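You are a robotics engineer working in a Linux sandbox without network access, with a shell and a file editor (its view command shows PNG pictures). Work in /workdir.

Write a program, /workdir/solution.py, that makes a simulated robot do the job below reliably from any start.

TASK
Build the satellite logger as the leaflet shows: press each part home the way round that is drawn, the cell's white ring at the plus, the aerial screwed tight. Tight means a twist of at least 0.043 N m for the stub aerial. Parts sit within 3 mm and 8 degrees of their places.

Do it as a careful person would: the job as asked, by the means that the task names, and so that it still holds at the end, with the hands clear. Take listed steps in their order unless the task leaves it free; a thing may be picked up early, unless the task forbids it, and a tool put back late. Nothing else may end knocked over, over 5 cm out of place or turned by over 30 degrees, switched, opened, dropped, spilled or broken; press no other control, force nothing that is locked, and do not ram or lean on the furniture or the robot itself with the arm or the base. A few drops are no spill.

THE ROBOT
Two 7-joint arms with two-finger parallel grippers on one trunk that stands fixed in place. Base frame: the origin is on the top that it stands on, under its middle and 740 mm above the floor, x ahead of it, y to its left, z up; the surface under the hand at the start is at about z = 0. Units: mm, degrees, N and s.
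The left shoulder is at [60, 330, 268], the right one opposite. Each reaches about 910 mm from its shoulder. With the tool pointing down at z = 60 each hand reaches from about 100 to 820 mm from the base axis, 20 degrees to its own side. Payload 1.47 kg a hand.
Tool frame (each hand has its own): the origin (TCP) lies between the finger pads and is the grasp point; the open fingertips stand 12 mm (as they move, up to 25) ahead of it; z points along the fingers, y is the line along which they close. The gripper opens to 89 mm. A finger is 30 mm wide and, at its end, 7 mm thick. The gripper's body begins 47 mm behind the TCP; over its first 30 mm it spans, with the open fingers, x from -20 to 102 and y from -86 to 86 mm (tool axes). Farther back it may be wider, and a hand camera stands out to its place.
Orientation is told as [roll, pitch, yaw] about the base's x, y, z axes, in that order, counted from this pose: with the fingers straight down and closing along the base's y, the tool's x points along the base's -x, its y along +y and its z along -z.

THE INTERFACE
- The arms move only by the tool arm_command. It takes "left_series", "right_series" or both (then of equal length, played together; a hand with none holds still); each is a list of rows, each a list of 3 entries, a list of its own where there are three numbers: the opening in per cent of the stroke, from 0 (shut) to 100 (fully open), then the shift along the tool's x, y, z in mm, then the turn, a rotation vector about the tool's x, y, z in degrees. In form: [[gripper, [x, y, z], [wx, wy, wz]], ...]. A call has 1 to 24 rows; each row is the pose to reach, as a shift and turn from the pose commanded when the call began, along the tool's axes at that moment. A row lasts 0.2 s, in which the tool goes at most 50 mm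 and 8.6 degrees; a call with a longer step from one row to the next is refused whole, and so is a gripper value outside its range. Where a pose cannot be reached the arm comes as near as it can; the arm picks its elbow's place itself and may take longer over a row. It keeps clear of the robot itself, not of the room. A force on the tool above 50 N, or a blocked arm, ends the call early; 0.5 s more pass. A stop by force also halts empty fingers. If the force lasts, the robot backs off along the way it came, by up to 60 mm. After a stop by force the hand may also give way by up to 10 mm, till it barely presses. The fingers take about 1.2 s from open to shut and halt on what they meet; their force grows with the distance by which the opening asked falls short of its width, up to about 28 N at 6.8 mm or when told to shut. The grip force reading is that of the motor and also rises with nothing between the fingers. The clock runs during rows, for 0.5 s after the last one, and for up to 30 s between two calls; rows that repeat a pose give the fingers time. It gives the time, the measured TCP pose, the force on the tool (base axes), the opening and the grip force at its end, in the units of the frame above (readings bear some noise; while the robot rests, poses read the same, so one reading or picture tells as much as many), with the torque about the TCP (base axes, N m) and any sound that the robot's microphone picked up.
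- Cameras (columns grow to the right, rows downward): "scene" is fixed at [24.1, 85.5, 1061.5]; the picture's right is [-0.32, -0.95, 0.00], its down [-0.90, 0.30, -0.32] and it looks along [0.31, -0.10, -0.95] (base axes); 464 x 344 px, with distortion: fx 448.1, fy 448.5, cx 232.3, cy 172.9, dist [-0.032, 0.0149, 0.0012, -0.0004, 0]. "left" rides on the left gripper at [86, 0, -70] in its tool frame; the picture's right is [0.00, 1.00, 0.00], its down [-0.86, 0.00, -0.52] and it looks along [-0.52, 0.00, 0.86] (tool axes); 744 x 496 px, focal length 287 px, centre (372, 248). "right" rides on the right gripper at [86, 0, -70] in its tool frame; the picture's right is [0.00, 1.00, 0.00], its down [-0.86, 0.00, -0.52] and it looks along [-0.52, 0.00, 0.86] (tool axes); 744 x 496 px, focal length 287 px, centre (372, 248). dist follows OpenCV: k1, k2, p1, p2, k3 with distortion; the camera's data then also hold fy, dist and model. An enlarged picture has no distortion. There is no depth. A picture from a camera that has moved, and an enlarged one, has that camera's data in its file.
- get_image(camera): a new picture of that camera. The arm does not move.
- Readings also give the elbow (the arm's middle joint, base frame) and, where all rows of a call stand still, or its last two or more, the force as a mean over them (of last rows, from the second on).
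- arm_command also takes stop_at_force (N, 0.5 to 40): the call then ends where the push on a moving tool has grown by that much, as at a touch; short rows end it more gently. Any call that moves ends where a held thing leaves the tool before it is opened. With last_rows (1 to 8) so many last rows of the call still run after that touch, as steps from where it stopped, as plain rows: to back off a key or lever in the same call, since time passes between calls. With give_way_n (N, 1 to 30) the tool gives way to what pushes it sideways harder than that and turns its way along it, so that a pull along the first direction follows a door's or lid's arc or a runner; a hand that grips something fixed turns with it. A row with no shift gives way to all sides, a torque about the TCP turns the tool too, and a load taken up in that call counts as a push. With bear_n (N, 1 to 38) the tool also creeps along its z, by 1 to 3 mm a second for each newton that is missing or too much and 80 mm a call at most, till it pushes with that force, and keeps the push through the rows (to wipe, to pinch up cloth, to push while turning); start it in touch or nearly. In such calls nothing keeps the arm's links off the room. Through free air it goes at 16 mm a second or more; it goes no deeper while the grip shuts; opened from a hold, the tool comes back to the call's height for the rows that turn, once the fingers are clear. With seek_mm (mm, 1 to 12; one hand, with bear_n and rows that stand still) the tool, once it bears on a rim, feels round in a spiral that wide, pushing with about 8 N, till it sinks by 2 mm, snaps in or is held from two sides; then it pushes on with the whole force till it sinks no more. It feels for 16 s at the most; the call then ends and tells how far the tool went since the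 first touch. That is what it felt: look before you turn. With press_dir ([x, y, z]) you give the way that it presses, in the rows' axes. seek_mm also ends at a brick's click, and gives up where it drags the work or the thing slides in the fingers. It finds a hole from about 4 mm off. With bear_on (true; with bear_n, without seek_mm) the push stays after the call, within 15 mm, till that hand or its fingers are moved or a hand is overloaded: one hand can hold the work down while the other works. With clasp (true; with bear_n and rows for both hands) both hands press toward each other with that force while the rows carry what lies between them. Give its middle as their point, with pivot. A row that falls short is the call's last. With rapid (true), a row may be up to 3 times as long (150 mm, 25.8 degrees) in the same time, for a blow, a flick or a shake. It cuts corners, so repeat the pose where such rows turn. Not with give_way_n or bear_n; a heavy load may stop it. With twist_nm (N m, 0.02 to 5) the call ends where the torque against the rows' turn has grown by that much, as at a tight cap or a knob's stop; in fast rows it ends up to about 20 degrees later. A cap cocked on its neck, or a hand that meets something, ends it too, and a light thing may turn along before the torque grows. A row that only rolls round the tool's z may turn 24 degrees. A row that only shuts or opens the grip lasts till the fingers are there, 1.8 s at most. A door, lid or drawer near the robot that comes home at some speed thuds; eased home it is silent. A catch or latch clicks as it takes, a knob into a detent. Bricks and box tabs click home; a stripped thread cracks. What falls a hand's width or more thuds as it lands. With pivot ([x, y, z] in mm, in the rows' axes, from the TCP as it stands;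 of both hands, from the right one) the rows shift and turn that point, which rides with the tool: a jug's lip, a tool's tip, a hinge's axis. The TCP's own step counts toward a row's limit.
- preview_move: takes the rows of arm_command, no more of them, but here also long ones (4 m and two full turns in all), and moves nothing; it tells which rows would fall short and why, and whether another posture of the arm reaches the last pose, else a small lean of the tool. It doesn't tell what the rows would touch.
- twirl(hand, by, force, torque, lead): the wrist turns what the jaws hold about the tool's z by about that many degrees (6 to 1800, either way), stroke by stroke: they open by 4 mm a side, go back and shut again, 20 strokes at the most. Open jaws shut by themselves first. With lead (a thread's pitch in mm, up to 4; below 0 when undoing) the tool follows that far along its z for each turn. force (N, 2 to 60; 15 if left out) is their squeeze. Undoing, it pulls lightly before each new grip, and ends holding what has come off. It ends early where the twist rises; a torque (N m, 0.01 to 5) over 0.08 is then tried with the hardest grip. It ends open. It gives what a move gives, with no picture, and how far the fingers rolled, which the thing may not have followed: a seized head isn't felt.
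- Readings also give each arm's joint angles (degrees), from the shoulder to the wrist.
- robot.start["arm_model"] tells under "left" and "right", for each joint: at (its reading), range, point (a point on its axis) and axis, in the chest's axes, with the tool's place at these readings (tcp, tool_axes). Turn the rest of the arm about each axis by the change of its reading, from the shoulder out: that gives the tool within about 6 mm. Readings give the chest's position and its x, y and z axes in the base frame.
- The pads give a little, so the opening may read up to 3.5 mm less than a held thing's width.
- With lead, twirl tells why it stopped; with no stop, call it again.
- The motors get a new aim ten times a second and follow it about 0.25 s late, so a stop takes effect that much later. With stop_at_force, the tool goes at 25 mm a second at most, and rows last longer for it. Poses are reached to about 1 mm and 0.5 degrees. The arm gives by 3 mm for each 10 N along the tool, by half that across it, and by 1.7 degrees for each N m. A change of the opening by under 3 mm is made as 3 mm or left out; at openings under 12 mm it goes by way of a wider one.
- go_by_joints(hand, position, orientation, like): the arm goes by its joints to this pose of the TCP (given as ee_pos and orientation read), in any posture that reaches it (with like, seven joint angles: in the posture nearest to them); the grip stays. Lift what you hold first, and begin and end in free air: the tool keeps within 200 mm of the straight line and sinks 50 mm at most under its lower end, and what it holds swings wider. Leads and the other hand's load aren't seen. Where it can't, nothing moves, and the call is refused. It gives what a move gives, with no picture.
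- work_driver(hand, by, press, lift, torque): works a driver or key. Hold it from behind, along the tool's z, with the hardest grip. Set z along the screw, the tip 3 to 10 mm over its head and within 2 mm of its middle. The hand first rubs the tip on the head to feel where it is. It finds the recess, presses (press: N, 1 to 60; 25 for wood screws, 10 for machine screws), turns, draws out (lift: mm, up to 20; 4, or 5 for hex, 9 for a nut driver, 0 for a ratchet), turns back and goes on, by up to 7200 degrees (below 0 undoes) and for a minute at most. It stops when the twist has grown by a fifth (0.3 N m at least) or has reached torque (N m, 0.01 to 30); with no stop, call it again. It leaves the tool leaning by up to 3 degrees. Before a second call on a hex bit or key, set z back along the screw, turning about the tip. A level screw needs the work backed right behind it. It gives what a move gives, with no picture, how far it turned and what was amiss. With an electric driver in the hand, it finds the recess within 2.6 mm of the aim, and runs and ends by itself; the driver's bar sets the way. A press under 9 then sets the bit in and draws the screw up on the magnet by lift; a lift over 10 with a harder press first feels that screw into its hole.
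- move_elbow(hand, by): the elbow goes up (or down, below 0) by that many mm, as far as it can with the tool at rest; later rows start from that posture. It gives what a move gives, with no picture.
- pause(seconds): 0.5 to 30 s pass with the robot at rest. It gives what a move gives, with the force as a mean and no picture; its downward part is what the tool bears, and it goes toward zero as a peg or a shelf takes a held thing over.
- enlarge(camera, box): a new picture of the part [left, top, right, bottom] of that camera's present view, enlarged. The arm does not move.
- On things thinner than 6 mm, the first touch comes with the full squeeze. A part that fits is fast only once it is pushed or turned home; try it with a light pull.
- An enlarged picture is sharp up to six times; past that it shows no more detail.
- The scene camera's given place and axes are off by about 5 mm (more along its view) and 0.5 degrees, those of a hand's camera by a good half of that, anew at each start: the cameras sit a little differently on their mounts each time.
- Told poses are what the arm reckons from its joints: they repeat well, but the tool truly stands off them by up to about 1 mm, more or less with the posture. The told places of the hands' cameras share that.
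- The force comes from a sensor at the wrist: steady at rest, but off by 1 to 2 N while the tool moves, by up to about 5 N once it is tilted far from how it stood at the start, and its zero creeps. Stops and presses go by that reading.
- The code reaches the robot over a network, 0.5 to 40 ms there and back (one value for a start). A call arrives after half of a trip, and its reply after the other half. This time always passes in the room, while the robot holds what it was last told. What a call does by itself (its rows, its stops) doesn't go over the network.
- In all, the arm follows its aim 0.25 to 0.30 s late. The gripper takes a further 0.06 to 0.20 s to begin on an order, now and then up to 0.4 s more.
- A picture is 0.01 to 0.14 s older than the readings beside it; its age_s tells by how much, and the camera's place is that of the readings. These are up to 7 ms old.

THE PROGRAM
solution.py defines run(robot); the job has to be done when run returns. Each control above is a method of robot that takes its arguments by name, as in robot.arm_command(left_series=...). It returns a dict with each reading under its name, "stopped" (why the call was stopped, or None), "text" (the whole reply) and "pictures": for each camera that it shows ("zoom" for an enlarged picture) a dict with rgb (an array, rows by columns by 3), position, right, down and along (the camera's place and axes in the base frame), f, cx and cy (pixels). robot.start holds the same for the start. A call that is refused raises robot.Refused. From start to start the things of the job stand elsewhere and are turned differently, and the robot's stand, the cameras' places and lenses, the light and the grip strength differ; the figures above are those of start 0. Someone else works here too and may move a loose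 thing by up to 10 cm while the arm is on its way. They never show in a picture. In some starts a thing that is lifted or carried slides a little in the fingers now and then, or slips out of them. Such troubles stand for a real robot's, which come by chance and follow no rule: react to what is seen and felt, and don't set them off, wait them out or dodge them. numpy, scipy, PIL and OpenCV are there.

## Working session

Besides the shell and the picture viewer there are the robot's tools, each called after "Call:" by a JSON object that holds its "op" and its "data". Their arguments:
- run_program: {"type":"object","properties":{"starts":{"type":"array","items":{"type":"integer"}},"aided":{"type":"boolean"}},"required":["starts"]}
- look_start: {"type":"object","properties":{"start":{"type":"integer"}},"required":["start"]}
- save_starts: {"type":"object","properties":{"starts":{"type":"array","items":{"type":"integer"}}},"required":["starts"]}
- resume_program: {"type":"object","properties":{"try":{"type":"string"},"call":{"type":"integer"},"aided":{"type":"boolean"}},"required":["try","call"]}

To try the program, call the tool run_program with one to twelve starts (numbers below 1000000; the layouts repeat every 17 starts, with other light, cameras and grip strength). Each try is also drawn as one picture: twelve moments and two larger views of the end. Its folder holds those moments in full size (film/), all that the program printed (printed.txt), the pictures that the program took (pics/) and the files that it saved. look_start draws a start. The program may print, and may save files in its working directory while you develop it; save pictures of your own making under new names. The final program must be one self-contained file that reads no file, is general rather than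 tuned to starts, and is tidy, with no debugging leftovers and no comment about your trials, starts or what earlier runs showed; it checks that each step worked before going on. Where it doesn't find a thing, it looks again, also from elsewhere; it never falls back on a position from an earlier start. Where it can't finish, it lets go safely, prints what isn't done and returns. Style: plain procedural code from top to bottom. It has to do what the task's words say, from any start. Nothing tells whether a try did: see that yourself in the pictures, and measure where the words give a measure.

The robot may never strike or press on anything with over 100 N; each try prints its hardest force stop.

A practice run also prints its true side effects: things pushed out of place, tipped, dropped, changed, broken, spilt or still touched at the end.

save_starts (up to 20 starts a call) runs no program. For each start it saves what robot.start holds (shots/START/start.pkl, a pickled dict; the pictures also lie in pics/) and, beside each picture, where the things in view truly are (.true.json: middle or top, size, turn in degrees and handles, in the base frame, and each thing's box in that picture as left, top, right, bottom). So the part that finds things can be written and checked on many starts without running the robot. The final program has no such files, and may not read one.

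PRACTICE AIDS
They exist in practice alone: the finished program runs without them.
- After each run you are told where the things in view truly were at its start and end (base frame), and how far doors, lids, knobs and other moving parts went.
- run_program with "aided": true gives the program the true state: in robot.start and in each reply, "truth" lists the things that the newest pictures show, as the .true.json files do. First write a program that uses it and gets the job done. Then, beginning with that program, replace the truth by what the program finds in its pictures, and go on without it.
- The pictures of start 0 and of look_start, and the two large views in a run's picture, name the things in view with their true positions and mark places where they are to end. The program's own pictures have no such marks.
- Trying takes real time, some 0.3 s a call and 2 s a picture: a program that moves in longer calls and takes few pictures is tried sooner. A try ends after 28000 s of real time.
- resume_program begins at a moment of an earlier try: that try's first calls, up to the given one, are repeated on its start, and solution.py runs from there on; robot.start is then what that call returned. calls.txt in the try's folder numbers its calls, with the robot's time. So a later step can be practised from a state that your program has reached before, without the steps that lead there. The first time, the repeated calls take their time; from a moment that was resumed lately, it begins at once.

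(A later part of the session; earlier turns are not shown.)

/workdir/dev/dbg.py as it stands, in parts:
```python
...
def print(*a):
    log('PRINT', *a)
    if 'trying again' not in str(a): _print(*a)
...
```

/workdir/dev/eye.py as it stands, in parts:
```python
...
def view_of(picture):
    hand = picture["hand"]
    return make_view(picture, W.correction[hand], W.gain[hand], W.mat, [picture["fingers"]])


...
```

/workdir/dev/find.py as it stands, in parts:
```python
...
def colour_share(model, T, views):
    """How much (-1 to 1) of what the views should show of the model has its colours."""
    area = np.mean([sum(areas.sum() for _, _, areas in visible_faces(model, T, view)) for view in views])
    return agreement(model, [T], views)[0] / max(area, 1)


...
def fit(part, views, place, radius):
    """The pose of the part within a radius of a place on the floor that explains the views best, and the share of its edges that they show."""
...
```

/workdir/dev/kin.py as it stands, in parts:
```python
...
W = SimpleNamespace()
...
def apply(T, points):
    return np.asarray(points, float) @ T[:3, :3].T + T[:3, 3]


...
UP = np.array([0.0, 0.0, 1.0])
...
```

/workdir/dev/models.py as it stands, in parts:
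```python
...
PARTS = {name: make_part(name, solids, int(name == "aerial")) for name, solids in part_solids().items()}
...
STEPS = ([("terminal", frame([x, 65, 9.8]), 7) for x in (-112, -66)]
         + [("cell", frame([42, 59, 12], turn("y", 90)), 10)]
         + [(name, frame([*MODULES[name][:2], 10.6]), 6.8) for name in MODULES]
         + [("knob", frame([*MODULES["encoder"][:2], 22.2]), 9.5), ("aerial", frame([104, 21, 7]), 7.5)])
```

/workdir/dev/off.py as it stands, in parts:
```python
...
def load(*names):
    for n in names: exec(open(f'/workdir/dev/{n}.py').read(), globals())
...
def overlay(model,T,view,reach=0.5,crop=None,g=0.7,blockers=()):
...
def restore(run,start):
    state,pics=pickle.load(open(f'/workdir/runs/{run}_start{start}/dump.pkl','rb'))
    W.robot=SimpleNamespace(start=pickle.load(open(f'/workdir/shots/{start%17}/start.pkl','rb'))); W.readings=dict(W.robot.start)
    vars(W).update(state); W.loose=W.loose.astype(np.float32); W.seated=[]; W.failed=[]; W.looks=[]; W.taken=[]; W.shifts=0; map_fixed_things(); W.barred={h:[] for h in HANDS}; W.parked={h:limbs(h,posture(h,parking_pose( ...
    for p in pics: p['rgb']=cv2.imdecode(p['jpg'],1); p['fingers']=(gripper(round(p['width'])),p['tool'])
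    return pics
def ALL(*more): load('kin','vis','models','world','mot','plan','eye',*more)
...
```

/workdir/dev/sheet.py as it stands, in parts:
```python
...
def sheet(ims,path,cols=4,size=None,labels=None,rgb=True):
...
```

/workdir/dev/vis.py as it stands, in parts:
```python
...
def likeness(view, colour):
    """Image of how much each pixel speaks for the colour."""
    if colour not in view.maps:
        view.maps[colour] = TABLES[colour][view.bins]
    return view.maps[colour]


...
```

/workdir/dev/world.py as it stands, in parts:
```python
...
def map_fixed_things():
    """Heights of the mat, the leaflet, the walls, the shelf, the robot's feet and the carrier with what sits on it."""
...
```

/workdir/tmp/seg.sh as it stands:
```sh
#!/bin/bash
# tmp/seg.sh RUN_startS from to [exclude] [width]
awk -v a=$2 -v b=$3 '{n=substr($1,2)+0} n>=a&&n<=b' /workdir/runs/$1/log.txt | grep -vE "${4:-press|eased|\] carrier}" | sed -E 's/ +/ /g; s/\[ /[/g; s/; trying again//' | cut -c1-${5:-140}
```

```bash
cd /workdir && cat > tmp/k9.py <<'EOF'
import pickle,numpy as np
from collections import defaultdict
np.set_printoptions(suppress=True,precision=1,linewidth=200)
H=pickle.load(open('tmp/hyp0.pkl','rb'))+pickle.load(open('tmp/hyp1.pkl','rb'))
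def pick(r,c,a,b,d): return r[np.argmax(r[:,3]+c*r[:,4]-a*abs(r[:,1])-b*abs(r[:,2])-d*r[:,5])]
def ev(c,a,b,d,detail=False):
    R=defaultdict(list)
    for run,s,name,slip,r in H: R[name,slip].append(pick(r,c,a,b,d))
    line=[]
    for slip in (0,1):
        v=np.array([x for (n,sl),l in R.items() if sl==slip and n!='aerial' for x in l])
        line+=[f'bad x {(abs(v[:,6])>2).sum()} z {(abs(v[:,8])>2.4).sum()} pitch {(abs(v[:,9])>3).sum()} of {len(v)} rms {np.sqrt((v[:,6:]**2).mean(0))}']
    print((c,a,b,d),' | '.join(line))
    if detail:
        for n in sorted({k[0] for k in R}):
            print(f'  {n:11}',' | '.join(f"mean {np.array(R[n,sl])[:,6:].mean(0)} max {abs(np.array(R[n,sl])[:,6:]).max(0)} sh {np.array(R[n,sl])[:,3].min():.2f} col {np.array(R[n,sl])[:,4].min():.2f}" for sl in (0,1)))
ev(0,.02,.008,.01,True)
for c in (0,0.5,1):
  for a,b,d in ((.02,.008,.01),(.01,.005,.01),(.01,.008,.02),(.02,.012,.005),(0.03,.008,0.0)): ev(c,a,b,d)
ev(0.5,.02,.008,.01,True)
EOF
python3 tmp/k9.py | sed -E 's/ +/ /g; s/\[ /[/g'
```

```text
(0, 0.02, 0.008, 0.01) bad x 7 z 2 pitch 13 of 206 rms [1. 0.7 0.9 1.2] | bad x 83 z 75 pitch 42 of 206 rms [2.5 0.8 2.7 3.4]
 aerial mean [-0.4 0.3 0.8 -0. ] max [4.7 1.5 2.8 0. ] sh 0.25 col 0.37 | mean [1. 0.3 -2.2 -0. ] max [4.8 1.6 4.7 0. ] sh 0.21 col 0.34
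 aerial* mean [-0.3 0.1 1.2 -0. ] max [4.5 1.4 6.7 0. ] sh 0.28 col 0.33 | mean [1. 0.1 -1.6 -0. ] max [5.4 1.5 4.8 0. ] sh 0.26 col 0.24
 cell mean [0. 0.1 0.2 -0.1] max [2.5 0.9 1.5 2.1] sh 0.65 col 0.41 | mean [1.4 0.1 -1.6 1.8] max [4.2 0.9 3.7 3.9] sh 0.57 col 0.39
 charger mean [0.1 0. -0.1 -0. ] max [2.1 1.1 1.2 1.3] sh 0.49 col 0.50 | mean [1.8 0.1 -2.7 0. ] max [5.9 1.6 7. 14.1] sh 0.49 col 0.07
 controller mean [-0. -0. 0.2 -0.1] max [2.4 1.2 2.2 1. ] sh 0.49 col 0.47 | mean [1.1 0.1 -2.8 0.4] max [5.5 1.4 5.5 12.6] sh 0.37 col 0.28
 display mean [-0.3 -0.2 0.1 -0.3] max [1.8 1.1 1.1 1.5] sh 0.52 col 0.55 | mean [2.9 -0.6 -3.4 1.7] max [6. 1.7 6. 4.5] sh 0.52 col 0.46
 encoder mean [0.1 -0.1 -0.7 -0.1] max [2.3 1.1 2.3 0.8] sh 0.63 col 0.46 | mean [1. -0.1 -1.6 0.4] max [3.4 1.1 3.2 3. ] sh 0.65 col 0.44
 knob mean [0.2 0. -0.2 0.3] max [1.3 1.8 1.2 4.5] sh 0.70 col 0.01 | mean [0.5 0. -0.5 0. ] max [2.5 1.9 2.5 4.4] sh 0.62 col 0.03
 memory mean [-0.2 -0.5 0.1 0. ] max [1.3 1.6 0.6 0.8] sh 0.52 col 0.39 | mean [-0.2 -0.5 -0.2 -0.7] max [2.1 1.7 3.3 7.5] sh 0.44 col 0.20
 radio mean [-0.2 -0.1 -0.1 -0.4] max [1.8 1.5 2. 2.7] sh 0.70 col 0.86 | mean [0.3 -0.1 -0.6 0.1] max [4.7 1.4 5.3 4.4] sh 0.66 col 0.79
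 receiver mean [-0.2 -0.3 0.1 2.8] max [1.8 1. 1.3 5.1] sh 0.45 col -0.04 | mean [1. -0.2 -2.3 0.1] max [4.9 1.4 6.2 14. ] sh 0.36 col -0.14
 sensor mean [-0.2 -0.2 0.7 -0.4] max [1. 1.1 1.4 2.3] sh 0.66 col 0.37 | mean [1. -0.2 -0.6 -0.2] max [5.4 1.1 4.8 6.6] sh 0.54 col 0.35
 terminal mean [-0.3 -0. 0.2 -0.1] max [2.3 1.6 1.7 2.3] sh 0.54 col 0.27 | mean [2.2 -0. -2.1 0.7] max [7.5 1.6 7. 11.6] sh 0.39 col 0.26
(0, 0.02, 0.008, 0.01) bad x 7 z 2 pitch 13 of 206 rms [1. 0.7 0.9 1.2] | bad x 83 z 75 pitch 42 of 206 rms [2.5 0.8 2.7 3.4]
(0, 0.01, 0.005, 0.01) bad x 15 z 13 pitch 17 of 206 rms [1.2 0.7 1.3 1.4] | bad x 59 z 43 pitch 30 of 206 rms [2. 0.8 2.1 3.1]
(0, 0.01, 0.008, 0.02) bad x 6 z 3 pitch 13 of 206 rms [1. 0.7 1. 1.2] | bad x 68 z 58 pitch 43 of 206 rms [2.1 0.8 2.4 3.7]
(0, 0.02, 0.012, 0.005) bad x 12 z 8 pitch 12 of 206 rms [1.1 0.7 1.1 1.1] | bad x 85 z 71 pitch 48 of 206 rms [2.5 0.8 2.7 3.7]
(0, 0.03, 0.008, 0.0) bad x 11 z 3 pitch 15 of 206 rms [1. 0.7 1. 1.3] | bad x 93 z 82 pitch 45 of 206 rms [2.7 0.8 3. 3.3]
(0.5, 0.02, 0.008, 0.01) bad x 7 z 2 pitch 14 of 206 rms [1. 0.7 0.9 1.3] | bad x 69 z 56 pitch 31 of 206 rms [2.3 0.8 2.3 2.7]
(0.5, 0.01, 0.005, 0.01) bad x 14 z 13 pitch 15 of 206 rms [1.2 0.7 1.3 1.4] | bad x 50 z 33 pitch 22 of 206 rms [1.9 0.7 1.8 2. ]
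(0.5, 0.01, 0.008, 0.02) bad x 5 z 3 pitch 14 of 206 rms [1. 0.7 0.9 1.3] | bad x 62 z 45 pitch 32 of 206 rms [2.1 0.8 2.1 2.8]
(0.5, 0.02, 0.012, 0.005) bad x 11 z 9 pitch 14 of 206 rms [1.1 0.7 1.1 1.3] | bad x 69 z 52 pitch 33 of 206 rms [2.3 0.8 2.2 2.5]
(0.5, 0.03, 0.008, 0.0) bad x 8 z 3 pitch 14 of 206 rms [1. 0.7 0.9 1.3] | bad x 80 z 65 pitch 33 of 206 rms [2.5 0.8 2.6 2.6]
(1, 0.02, 0.008, 0.01) bad x 8 z 3 pitch 14 of 206 rms [1. 0.7 0.9 1.4] | bad x 63 z 43 pitch 24 of 206 rms [2.1 0.7 2. 2. ]
(1, 0.01, 0.005, 0.01) bad x 13 z 13 pitch 15 of 206 rms [1.2 0.7 1.3 1.5] | bad x 55 z 35 pitch 23 of 206 rms [1.9 0.8 1.9 2. ]
(1, 0.01, 0.008, 0.02) bad x 5 z 3 pitch 14 of 206 rms [1. 0.7 0.9 1.4] | bad x 60 z 40 pitch 29 of 206 rms [2. 0.8 1.9 2.4]
(1, 0.02, 0.012, 0.005) bad x 10 z 9 pitch 14 of 206 rms [1.1 0.7 1.2 1.4] | bad x 60 z 41 pitch 26 of 206 rms [2.1 0.8 2. 2.2]
(1, 0.03, 0.008, 0.0) bad x 8 z 3 pitch 16 of 206 rms [1. 0.7 0.9 1.5] | bad x 75 z 54 pitch 29 of 206 rms [2.4 0.7 2.3 2.2]
(0.5, 0.02, 0.008, 0.01) bad x 7 z 2 pitch 14 of 206 rms [1. 0.7 0.9 1.3] | bad x 69 z 56 pitch 31 of 206 rms [2.3 0.8 2.3 2.7]
 aerial mean [-0.4 0.3 1.4 -0. ] max [2.9 1.5 3.8 0. ] sh 0.25 col 0.48 | mean [1.2 0.3 -1.6 -0. ] max [4.4 1.6 4.8 0. ] sh 0.21 col 0.36
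 aerial* mean [-0.1 0.1 1. -0. ] max [4.5 1.4 6.7 0. ] sh 0.25 col 0.33 | mean [1.1 0.1 -1. -0. ] max [5.4 1.5 4.8 0. ] sh 0.26 col 0.24
 cell mean [0. 0.1 0.2 -0.1] max [2.5 0.9 1.5 2.1] sh 0.65 col 0.41 | mean [1.4 0.1 -1.6 1.8] max [4.2 0.9 3.7 3.9] sh 0.57 col 0.40
 charger mean [0.1 0. -0.1 -0. ] max [2.1 1.1 1.2 1.3] sh 0.49 col 0.50 | mean [1.1 0. -1.1 -0. ] max [4.1 1.1 4. 1.9] sh 0.48 col 0.48
 controller mean [-0. 0. 0.2 -0.2] max [2.4 1.2 2.2 1.5] sh 0.49 col 0.47 | mean [0.9 -0.1 -1.6 1.4] max [5.5 1.4 4.6 12.6] sh 0.41 col 0.28
 display mean [-0.3 -0.2 0.1 -0.3] max [1.8 1.1 1.1 1.5] sh 0.52 col 0.55 | mean [3. -0.7 -3.2 2.2] max [6. 1.7 6. 4.5] sh 0.53 col 0.58
 encoder mean [-0. -0.1 -0.5 -0.2] max [1.4 1.1 1.3 2.8] sh 0.63 col 0.46 | mean [1. -0.1 -1.6 0.4] max [3.4 1.1 3.2 3. ] sh 0.65 col 0.44
 knob mean [0.2 0. -0.2 0.2] max [1.3 1.8 1.2 4.5] sh 0.70 col 0.01 | mean [0.2 0. -0.3 0. ] max [2.5 1.9 1.6 4.3] sh 0.70 col 0.03
 memory mean [-0.2 -0.5 0.1 0. ] max [1.3 1.6 0.6 0.8] sh 0.52 col 0.39 | mean [-0.2 -0.5 0. 0. ] max [2. 1.6 1.7 1.6] sh 0.53 col 0.40
 radio mean [-0.2 -0.1 -0.1 -0.4] max [1.8 1.5 2. 2.7] sh 0.70 col 0.86 | mean [-0.3 -0.1 -0. -0.2] max [3.3 1.4 3.3 2.1] sh 0.66 col 0.85
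 receiver mean [-0.4 -0.2 0.3 3.3] max [3.6 1.8 3.2 5.3] sh 0.44 col -0.04 | mean [-0.1 -0.2 -0.6 1. ] max [3.4 1.6 4.9 12.7] sh 0.36 col -0.14
 sensor mean [-0.2 -0.2 0.7 -0.3] max [1. 1.1 1.4 2.3] sh 0.66 col 0.37 | mean [1. -0.2 -0.4 0.3] max [5.4 1.1 4.8 4.2] sh 0.56 col 0.35
 terminal mean [-0.3 -0. 0.2 0. ] max [2.3 1.6 1.7 3. ] sh 0.54 col 0.30 | mean [1.9 -0. -1.8 0.9] max [7.5 1.6 5.7 11.6] sh 0.39 col 0.26
```

```bash
cd /workdir && tmp/seg.sh 040_start83 1063 1300 | grep -E "inspect|survey" | cut -c1-120; cat > tmp/l1.py <<'EOF'
exec(open('dev/off.py').read()); ALL('find')
def log(*a): pass
pics=restore('040',83); W.seated=[(PARTS[n],s) for n,s,_ in STEPS[:12]]; map_fixed_things()
part=PARTS['aerial']; ims=[]
cl=[p for p in pics if p['point'] is not None and np.linalg.norm(p['point'][:2]-[277,-68])<25 and p['call']>1100]
for k in range(0,len(cl),3):
    V=[view_of(p) for p in cl[k:k+3]]; g=cl[k]['point']-10*UP
    P,sh=fit(part,V,g,26); print(cl[k]['call'],apply(P,part.middle),P[:3,2],sh,colour_share(part,P,V))
    ims+=[overlay(part,P,v,0.6,45) for v in V]
    ims.append(cv2.resize(((likeness(V[0],'black')+1)*127).astype(np.uint8),(400,400)))
sheet(ims,'tmp/o.png',4,(360,360))
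EOF
python3 tmp/l1.py
```

```text
[1072 1528] inspect aerial [330.24 -72.52 64.44] [302.51 -49.03 33.79] share 0.15 0.67 tilt 96.62
[1093 1555] survey [338.49 32.58 -0. ] [309.36 31.49 31.5 ] [526.34 132.84 0.04]
[1102 1582] inspect aerial [329.82 -286.52 32.71] [321.28 -280.98 33.85] share 0.39 -0.23 tilt 7.29
[1112 1596] inspect aerial [249.64 207.15 10.87] [247.77 206.91 15.84] share 0.29 0.61 tilt 77.55
[1122 1613] inspect aerial [279.25 -67.47 36.64] [277.86 -66.59 38.02] share 0.4 0.76 tilt 88.3
[1129 1620] inspect aerial [385.61 -16.17 37.24] [384.9 -21.92 35.01] share 0.22 0.2 tilt 89.39
[1151 1648] survey [338.65 32.34 -0.01] [309.36 31.49 31.5 ] [526.55 132.53 0.05]
[1160 1674] inspect aerial [328.67 -282.85 33.72] [326.6 -282.71 34. ] share 0.38 -0.13 tilt 8.34
[1169 1686] inspect aerial [250.96 207.86 13.4 ] [257.86 206.21 9.13] share 0.34 0.61 tilt 95.01
[1176 1694] inspect aerial [327.78 -144.98 32.33] [322.74 -145.06 31.83] share 0.12 0.18 tilt 7.47
[1183 1705] inspect aerial [279.14 -67.18 37.23] [277.98 -65.96 37.86] share 0.4 0.85 tilt 89.34
[1190 1714] inspect aerial [393.26 123.94 30.97] [387.9 98.98 16.34] share 0.22 0.31 tilt 90.73
[1197 1722] inspect aerial [391.46 -20.33 51.14] [367.7 -45.49 44.14] share 0.11 0.41 tilt 45.69
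[1218 1749] survey [338.53 32.58 -0.01] [309.36 31.49 31.5 ] [525.42 132.77 0.07]
[1225 1772] inspect aerial [329.56 -279.55 32.9 ] [320.61 -285.52 34.44] share 0.39 -0.19 tilt 7.81
[1237 1790] inspect aerial [248.82 207.53 11.32] [251.36 205.92 12.97] share 0.31 0.63 tilt 90.36
[1244 1798] inspect aerial [325.37 -214.21 25.64] [322.91 -217.5 29.45] share 0.14 0.23 tilt 14.85
[1251 1807] inspect aerial [334.71 281.33 18.46] [332.69 271.03 16.43] share 0.15 0.12 tilt 131.41
[1258 1815] inspect aerial [335.86 210.72 22.2 ] [334.41 207.04 11.91] share 0.18 0.38 tilt 7.78
[1266 1829] inspect aerial [278.84 -66.9 37.37] [276.32 -66.44 37.76] share 0.44 0.81 tilt 88.8
[1273 1836] inspect aerial [384.58 -28.87 41.4 ] [387.19 4.07 31.4 ] share 0.29 0.53 tilt 90.39
[1280 1846] inspect aerial [384.05 20.97 49.12] [349.17 23.23 50.3 ] share 0.19 0.51 tilt 89.4
[1287 1854] inspect aerial [385.44 -56.16 44.22] [385.56 -23.01 32.79] share 0.12 0.57 tilt 87.3
[1294 1862] inspect aerial [261.25 135.62 38.63] [292.76 130.21 64.03] share 0.22 0.16 tilt 41.48
1118 [277.86 -66.59  38.02] [-0.23 -0.97  0.03] 0.3962633879230132 0.7567212308716829
1179 [277.98 -65.96  37.86] [-0.23 -0.97  0.01] 0.39796031219133415 0.8459101019950488
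1262 [276.32 -66.44  37.76] [-0.22 -0.97  0.02] 0.44409048009262786 0.8131364839762403
```

View /workdir/tmp/o.png

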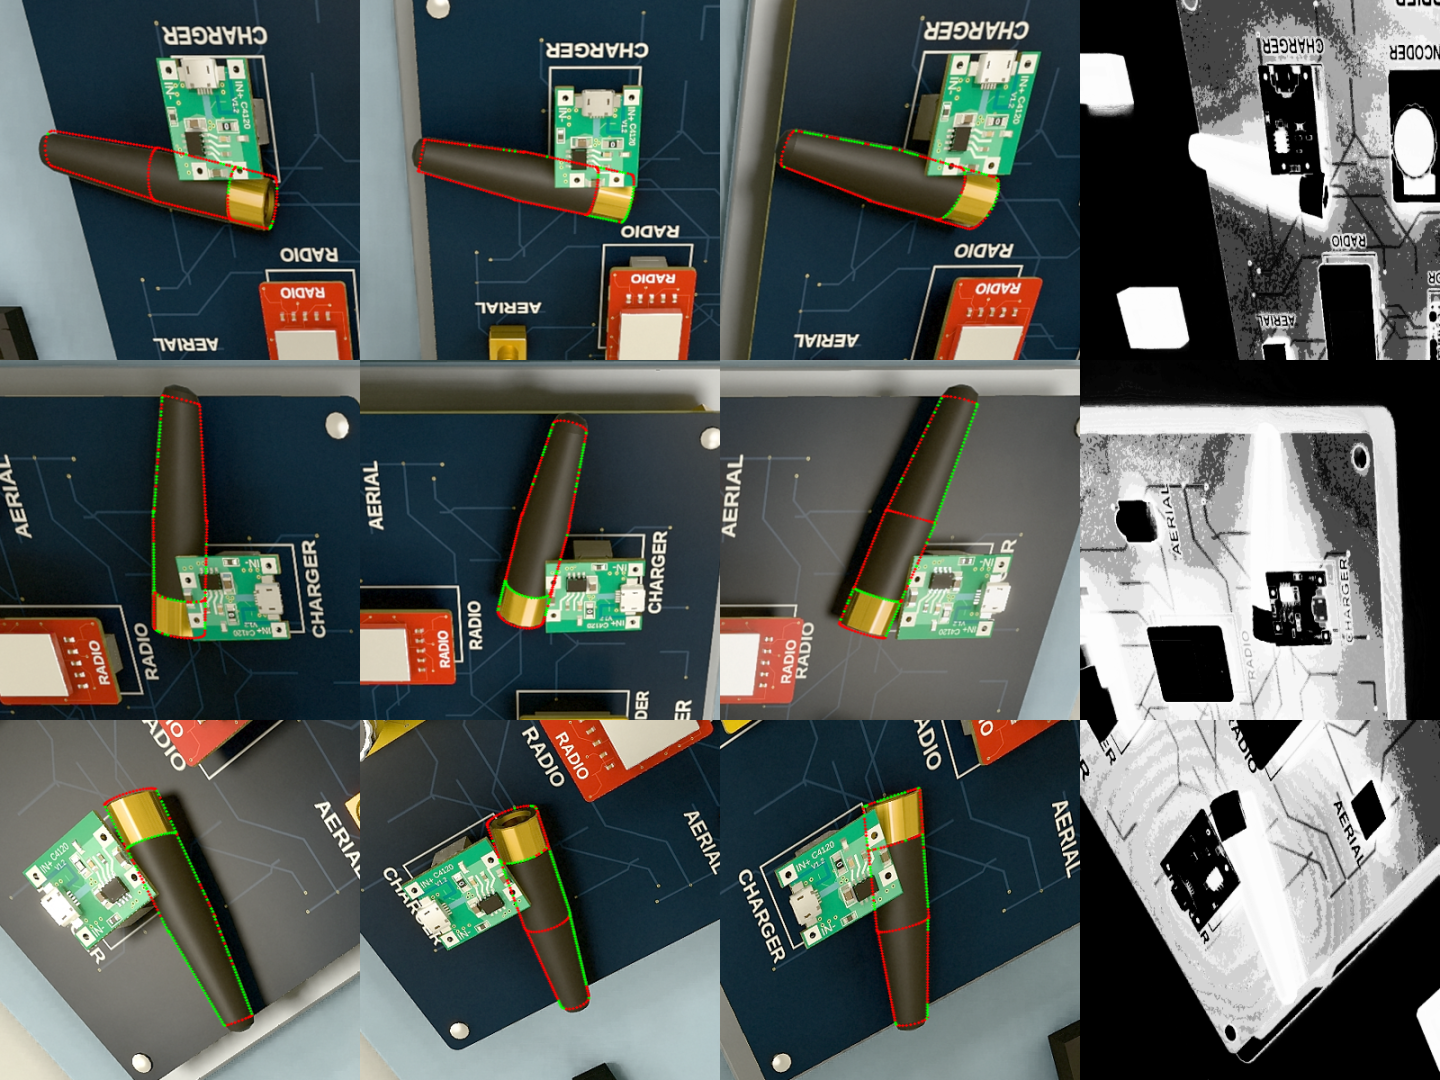

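```bash
cd /workdir && ls && wc -l dev/*.py && cat tmp/mk.py
```

```text
dev
dev_bak_037
dev_bak_039
pics
runs
shots
solution.py
start0
tmp
    42 dev/base.py
    19 dev/carr.py
    18 dev/close.py
     7 dev/data.py
    39 dev/dbg.py
    19 dev/drop.py
   197 dev/eye.py
   146 dev/find.py
    17 dev/grip.py
   267 dev/job.py
   124 dev/kin.py
    17 dev/leaf.py
   105 dev/models.py
   205 dev/mot.py
    61 dev/mot0.py
    67 dev/off.py
   199 dev/plan.py
    14 dev/res.py
    21 dev/set.py
    34 dev/sheet.py
    28 dev/t1.py
    26 dev/t10.py
    11 dev/t11.py
    37 dev/t12.py
    38 dev/t13.py
    23 dev/t14.py
    28 dev/t2.py
    11 dev/t3.py
    44 dev/t4.py
    24 dev/t5.py
    40 dev/t6.py
    49 dev/t7.py
   132 dev/t8.py
    16 dev/t9.py
   335 dev/vis.py
   109 dev/world.py
  2569 total
import sys, pickle, numpy as np
args=sys.argv[1:]; state=''
if args and args[0].startswith('runs/'):
    name,_,done=args.pop(0).partition(':')
    st=pickle.load(open(f'/workdir/{name}/dump.pkl','rb'))[0]; st.pop('loose'); st.pop('seated',0); st.pop('parked',0)
    np.set_printoptions(precision=6,threshold=100000)
    state='\narray=np.array\nSTATE='+repr(st)+f'\nDONE={done or 0}\n'
names=['kin','vis','models','world','mot','plan','eye']+args
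open('/workdir/solution.py','w').write(''.join(open(f'/workdir/dev/{n}.py').read() for n in names)+state)
```

```bash
cd /workdir && cat dev/job.py
```

```text
# ---------------------------------------------------------------- handling a part

SLIDES = (0, 3, 6, -3)
SWINGS = (0, -4, 4, -10, 10, -17, 17)
SEARCH = ((0, 0), (0, 0), (1.3, 0), (-1.3, 0), (0, 1.3), (0, -1.3), (2.6, 0), (-2.6, 0), (0, 0))


def squared(part, held):
    """A pose in the hand as the flat pads leave it: square to them and half way between them."""
    axis = held[:3, np.abs(held[1, :3]).argmax()]
    R = Rotation.align_vectors([[0, np.sign(axis[1]), 0]], [axis])[0].as_matrix()
    middle = apply(held, part.grip.middle)
    return shifted(about(middle, R) @ held, [0, -middle[1], 0])


def take_hold(part, plan):
    """Shut the fingers on the part as planned; gives its pose in the hand."""
    hand = plan.hand
    open_to(hand, plan.opening)
    travel(hand, plan.start @ plan.grasp @ frame([0, 0, -22]))
    view = look(hand, apply(plan.start, part.middle), 0.5 * part.size + 22)
    P, share = refine(part, plan.start, [view], (2, 2, 1.5, 1, 0.6), (1.5, 1.5, 0.5, 1, 1, 2), blockers=[(CUP, plan.start)] * (part.name == "aerial"))
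    log('pre', sb(plan.start, P), share)
    if share < 0.38:
        raise Trouble("it no longer lies where it was")
    W.failed += [P @ plan.grasp, P @ plan.grasp @ FLIP]
    settle(hand, P @ plan.grasp @ frame([0, 0, -7]))
    move(hand, P @ plan.grasp, stride=3, stop_at_force=8)
    log('at', sb(P @ plan.grasp, tool(hand)), st(hand))
    if step_between(tool(hand), P @ plan.grasp)[2] > 2:
        raise Trouble("the fingers met something")
    open_to(hand, 0)
    log('shut', st(hand), plan.size)
    if not (holds(hand) if plan.kind == "shift" else -3.5 < width(hand) - plan.size < 2):
        open_to(hand, plan.opening)
        raise Trouble("the fingers did not close on it")
    del W.failed[-2:]
    return squared(part, np.linalg.inv(tool(hand)) @ P)


def lift(hand):
    if shift(hand, 25 * UP, stride=10) or not holds(hand):
        raise Trouble("it did not come up")


def measure_held(hand, part, held, view, slides=(0,)):
    """The part's pose in the hand as the view shows it. One view shows depth badly, so only the given slides are tried."""
    slender, T, held, results = part.name == "aerial", tool(hand), squared(part, held), []
    for aside, down, swing_by in product((0, -3, 3), slides, (0,) if slender else SWINGS):
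        start = T @ frame([aside, 0, down]) @ about(apply(held, part.middle), turn("y", swing_by)) @ held
        freedom = (2, 0.5, 0.05, 0.05, 1.5 if swing_by else 0.1, 0.04)
        P, share = refine(part, start, [view], (2.5, 2, 1.5, 1, 0.6, 0.6), freedom, T[:3, :3])
        results.append((share - 0.02 * abs(down) - 0.008 * abs(swing_by) - 0.01 * difference(part, P, T @ held), share, np.linalg.inv(T) @ P))
    _, share, measured = max(results, key=lambda result: result[0])
    log('held', sb(np.eye(4), measured @ np.linalg.inv(held)), 'mid', apply(measured, part.middle) - apply(held, part.middle), share, 'plain', results[0][1])
    if not holds(hand) or share < (0.15 if slender else 0.3):
        raise Trouble("it is not in the hand as it should be")
    return measured


def lower_to_touch(hand, depth):
    """Lower the hand in small steps until what it holds rests on something."""
    zero = force(hand)
    for _ in range(int(depth / 0.8)):
        if shift(hand, -0.8 * UP) or (force(hand) - zero)[2] > 1.2:
            return


def set_down(part, plan, held):
    hand = plan.hand
    travel(hand, shifted(plan.goal @ np.linalg.inv(held), 16 * UP))
    if plan.kind == "turn":
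        held = measure_held(hand, part, held, look(hand, apply(tool(hand) @ held, part.middle), 0.5 * part.size + 22), SLIDES)
    settle(hand, shifted(plan.goal @ np.linalg.inv(held), 2.5 * UP))
    lower_to_touch(hand, 7)
    log('down', sb(plan.goal, tool(hand) @ held), st(hand))
    W.last_seen = apply(tool(hand) @ held, part.middle)
    open_to(hand, 2 * np.abs(apply(held, part.hull)[:, 1]).max() + 8)
    move(hand, tool(hand) @ frame([0, 0, -25]))


def press(hand, aim, limit, rim=np.inf):
    """Push straight down over a point, giving way sideways, until something snaps or the push has reached the limit (N).

    A hard stop above the height rim ends the push early. Gives the height of the first touch.
    """
    zero, asked, touch = force(hand), tool(hand)[:3, 3], None
    inward = unit(np.array([60, 330 * SIDE[hand]]) - aim[:2])
    for _ in range(24):
        load, here = force(hand) - zero, tool(hand)[:3, 3]
        touch = here[2] + load[2] / 30 if touch is None and load[2] > 2 else touch
        if W.snapped or load[2] > limit - 2 or here[2] < aim[2] - 4 or (load[2] > 12 and here[2] > max(rim, touch - 0.8)):
            break
        down = min(3.0 if touch is None else 2.2, (limit - load[2]) / 2.4)
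        sideways = 0.6 * (aim[:2] - here[:2]) if touch is None else (load[:2] + down * inward) / 6
        stopped = command(hand, [np.r_[np.r_[sideways, -down] @ tool(hand)[:3, :3], 0, 0, 0]])["stopped"]
        asked = tool(hand)[:3, 3] if stopped else asked + np.r_[sideways, -down]
        log('  press', np.round(tool(hand)[:3, 3] - aim, 1), np.round(force(hand) - zero, 1))
        if stopped:
            break
    shift(hand, 0.85 * (tool(hand)[:3, 3] - asked), stride=6)
    log('  eased', np.round(tool(hand)[:3, 3] - aim, 1), np.round(force(hand) - zero, 1))
    return touch


def gap_at_seat(hand, part, seat):
    """How far the part stands above its seat, as the hand's camera shows it; infinite if it is not in the seat."""
    goal = W.carrier @ seat
    view = look(hand, apply(goal, part.middle), 50)
    sight_carrier(view, [(part, goal), (part, shifted(goal, 5 * UP))])
    goal = W.carrier @ seat
    P, share = max((refine(part, shifted(goal, lift * UP), [view], (2, 1.5, 1, 0.6, 0.6), (0.4, 0.4, 4, 2, 2, 2)) for lift in (0, 2.5, 5, 7.5)),
                   key=lambda result: result[1])
    log('gap', sb(goal, P), share)
    return P[2, 3] - goal[2, 3] if share > (0.2 if part.name == "aerial" else 0.4) else np.inf


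def enter(part, plan, held, seat, entry):
    """Bring the part over its seat and push it in, at least so far that it stays there.

    Where it stands up on the rim, that tells how far it reaches out of the hand; it is then aimed anew.
    """
    hand, local, slides = plan.hand, np.linalg.inv(W.carrier) @ plan.goal, SLIDES
    travel(hand, shifted(W.carrier @ local @ np.linalg.inv(held), (entry + 12) * UP))
    for offset in SEARCH:
        view = look(hand, apply(W.carrier @ local, part.middle * (part.name != "aerial")) + 8 * UP, 50)
        held = measure_held(hand, part, held, view, slides)
        if not sight_carrier(view, [(part, tool(hand) @ held)]):
            survey()
            travel(hand, shifted(W.carrier @ local @ np.linalg.inv(held), (entry + 12) * UP))
            continue
        home = W.carrier @ local @ np.linalg.inv(held) @ frame([*offset, 0])
        settle(hand, shifted(home, (entry + 6) * UP))
        W.snapped = False
        touch = press(hand, home[:3, 3], 11 if part.name == "aerial" else 30, home[2, 3] + entry - 3)
        left, early = tool(hand)[2, 3] - home[2, 3], np.nan if touch is None else touch - home[2, 3] - entry
        log('enter', part.name, offset, 'early', early, 'left', left, W.snapped)
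        if W.snapped or left < entry - 3.5 + np.clip(early, 0, 1):
            return
        if early > -2 and left > entry + early - 1:
            held, slides = frame([0, 0, early]) @ held, (0,)
        shift(hand, 12 * UP)
    raise Trouble("it would not go into its seat")


def screw_tight(hand):
    """Twirl the aerial down its thread, then turn on by degrees; tells whether the wrist felt well over the twist asked for."""
    for _ in range(5):
        log('before twirl', joints(hand))
        stopped = call("twirl", hand=hand, by=720, force=15, torque=0.06, lead=0.7)["stopped"]
        W.opening[hand] = width(hand)
        log('twirl', st(hand), joints(hand))
        if stopped:
            zero, twists = np.array(W.readings[hand + "_wrist_torque"]), [0, 0]
            open_to(hand, 0)
            while len(twists) < 10 and np.mean(twists[-2:]) < 0.075:
                command(hand, [[0, 0, 0, 0, 0, np.radians(3)]])
                twists.append((zero - W.readings[hand + "_wrist_torque"]) @ tool(hand)[:3, 2])
            log('twists', np.array(twists))
            if np.mean(twists[-2:]) > 0.06:
                return True
    return False


def press_from_above(hand, part, seat):
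    """Push the part home with the tips of the shut fingers."""
    goal = W.carrier @ seat
    T = frame([*goal[:2, 3], apply(goal, part.hull)[:, 2].max() + fingertip(0)], tool(hand)[:3, :3])
    move(hand, shifted(T, 22 * UP))
    open_to(hand, 0)
    settle(hand, shifted(T, 9 * UP))
    press(hand, T[:3, 3], 45)
    shift(hand, 15 * UP)
    open_to(hand, 45)


def make_fast(part, plan, seat):
    """Screw the part tight or push it home in its seat, let go of it, and see that it sits there."""
    hand = plan.hand
    fast = screw_tight(hand) if part.name == "aerial" else W.snapped
    open_to(hand, plan.size + 6)
    W.last_seen = apply(W.carrier @ seat, part.middle)
    shift(hand, 22 * UP)
    gap = gap_at_seat(hand, part, seat)
    if not fast and part.name != "aerial" and gap < np.inf:
        press_from_above(hand, part, seat)
        gap = gap_at_seat(hand, part, seat)
    if not (fast and gap < 2.5 if part.name == "aerial" else W.snapped or gap < 1.2):
        raise Trouble("it does not sit home")


def let_go(hand):
    """Get the hand clear after a mishap; what it still holds is laid on a bare place."""
    if holds(hand):
        shift(hand, 25 * UP)
        for place, yaw in product(free_places(tool(hand)[:3, 3]), (0, 45, -45, 90, -90)):
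            T = frame(place + 75 * UP, turn("z", yaw) @ tool(hand)[:3, :3])
            if strain(hand, T) + hand_cost(shifted(T, -40 * UP), width(hand) + 8) < 4:
                travel(hand, T)
                shift(hand, -65 * UP, stride=3, stop_at_force=6)
                break
    W.last_seen = tool(hand)[:3, 3] if W.opening[hand] == 0 else W.last_seen
    open_to(hand, max(W.opening[hand], width(hand) + 8))
    move(hand, tool(hand) @ frame([0, 0, -25]))


def withdraw(hand):
    """Take the hand well clear of the work."""
    open_to(hand, max(W.opening[hand], width(hand) + 8))
    move(hand, hover(hand, tool(hand), 280))


def mount(part, seat, entry):
    """Find a part, turn it upright if need be, and make it fast in its seat."""
    W.last_seen, W.failed, W.looks, W.shifts, W.barred = None, [], [], 0, {hand: [] for hand in HANDS}
    for _ in range(16):
        try:
            P = find(part, W.last_seen)
            W.last_seen, W.snapped = apply(P, part.middle), False
            plan = choose_plan(part, P, W.carrier @ seat)
            log('plan', part.name, plan.hand, plan.kind, plan.cost, 'lean', angle_between((plan.start @ plan.grasp)[:3, 2], -UP), 'to tilt', tilt(plan.goal, seat), plan.goal[:3, 3])
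            held = take_hold(part, plan)
            if plan.kind != "seat":
                lift(plan.hand)
                set_down(part, plan, held)
                W.shifts = W.shifts + 1 if plan.kind == "shift" else 0
                continue
            if difference(part, P, shifted(W.carrier @ seat, 1.5 * UP)) > 3.5:
                lift(plan.hand)
                enter(part, plan, held, seat, entry)
            make_fast(part, plan, seat)
            W.seated.append((part, seat))
            map_fixed_things()
            return
        except (Trouble, W.robot.Refused) as trouble:
            print(f"{part.name}: {trouble}; trying again")
            log('trouble', st(W.active))
            let_go(W.active)
    raise Lost("all attempts failed")


def get_ready(robot):
    W.robot, W.readings, W.active, W.snapped = robot, dict(robot.start), "left", False
    W.opening, W.correction = {hand: 88.8 for hand in HANDS}, {hand: np.eye(4) for hand in HANDS}
    W.carrier, W.seated, W.calibrated, W.surveys, W.barred = None, [], [], 0, {hand: [] for hand in HANDS}
    scene = call("get_image", camera="scene")["pictures"]["scene"]
    W.mat = find_mat([make_view(scene, gain=white_balance([scene["rgb"]]))])
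    W.leaflet, W.loose = W.mat @ frame([160, 0, 0]), np.zeros(CELLS, np.float32)
    map_fixed_things()
    W.parked = {hand: limbs(hand, posture(hand, parking_pose(hand))) for hand in HANDS}
    park("right")
    survey()


def run(robot):
    try:
        get_ready(robot)
        for name, seat, entry in STEPS[len(W.seated):]:
            mount(PARTS[name], seat, entry)
            log('DONE', name)
    except (Lost, Trouble, robot.Refused) as reason:
        print(f"Stopped: {reason}. Not done:", ", ".join(name for name, _, _ in STEPS[len(W.seated):]))
    finally:
        dump()
    withdraw(W.active)
```

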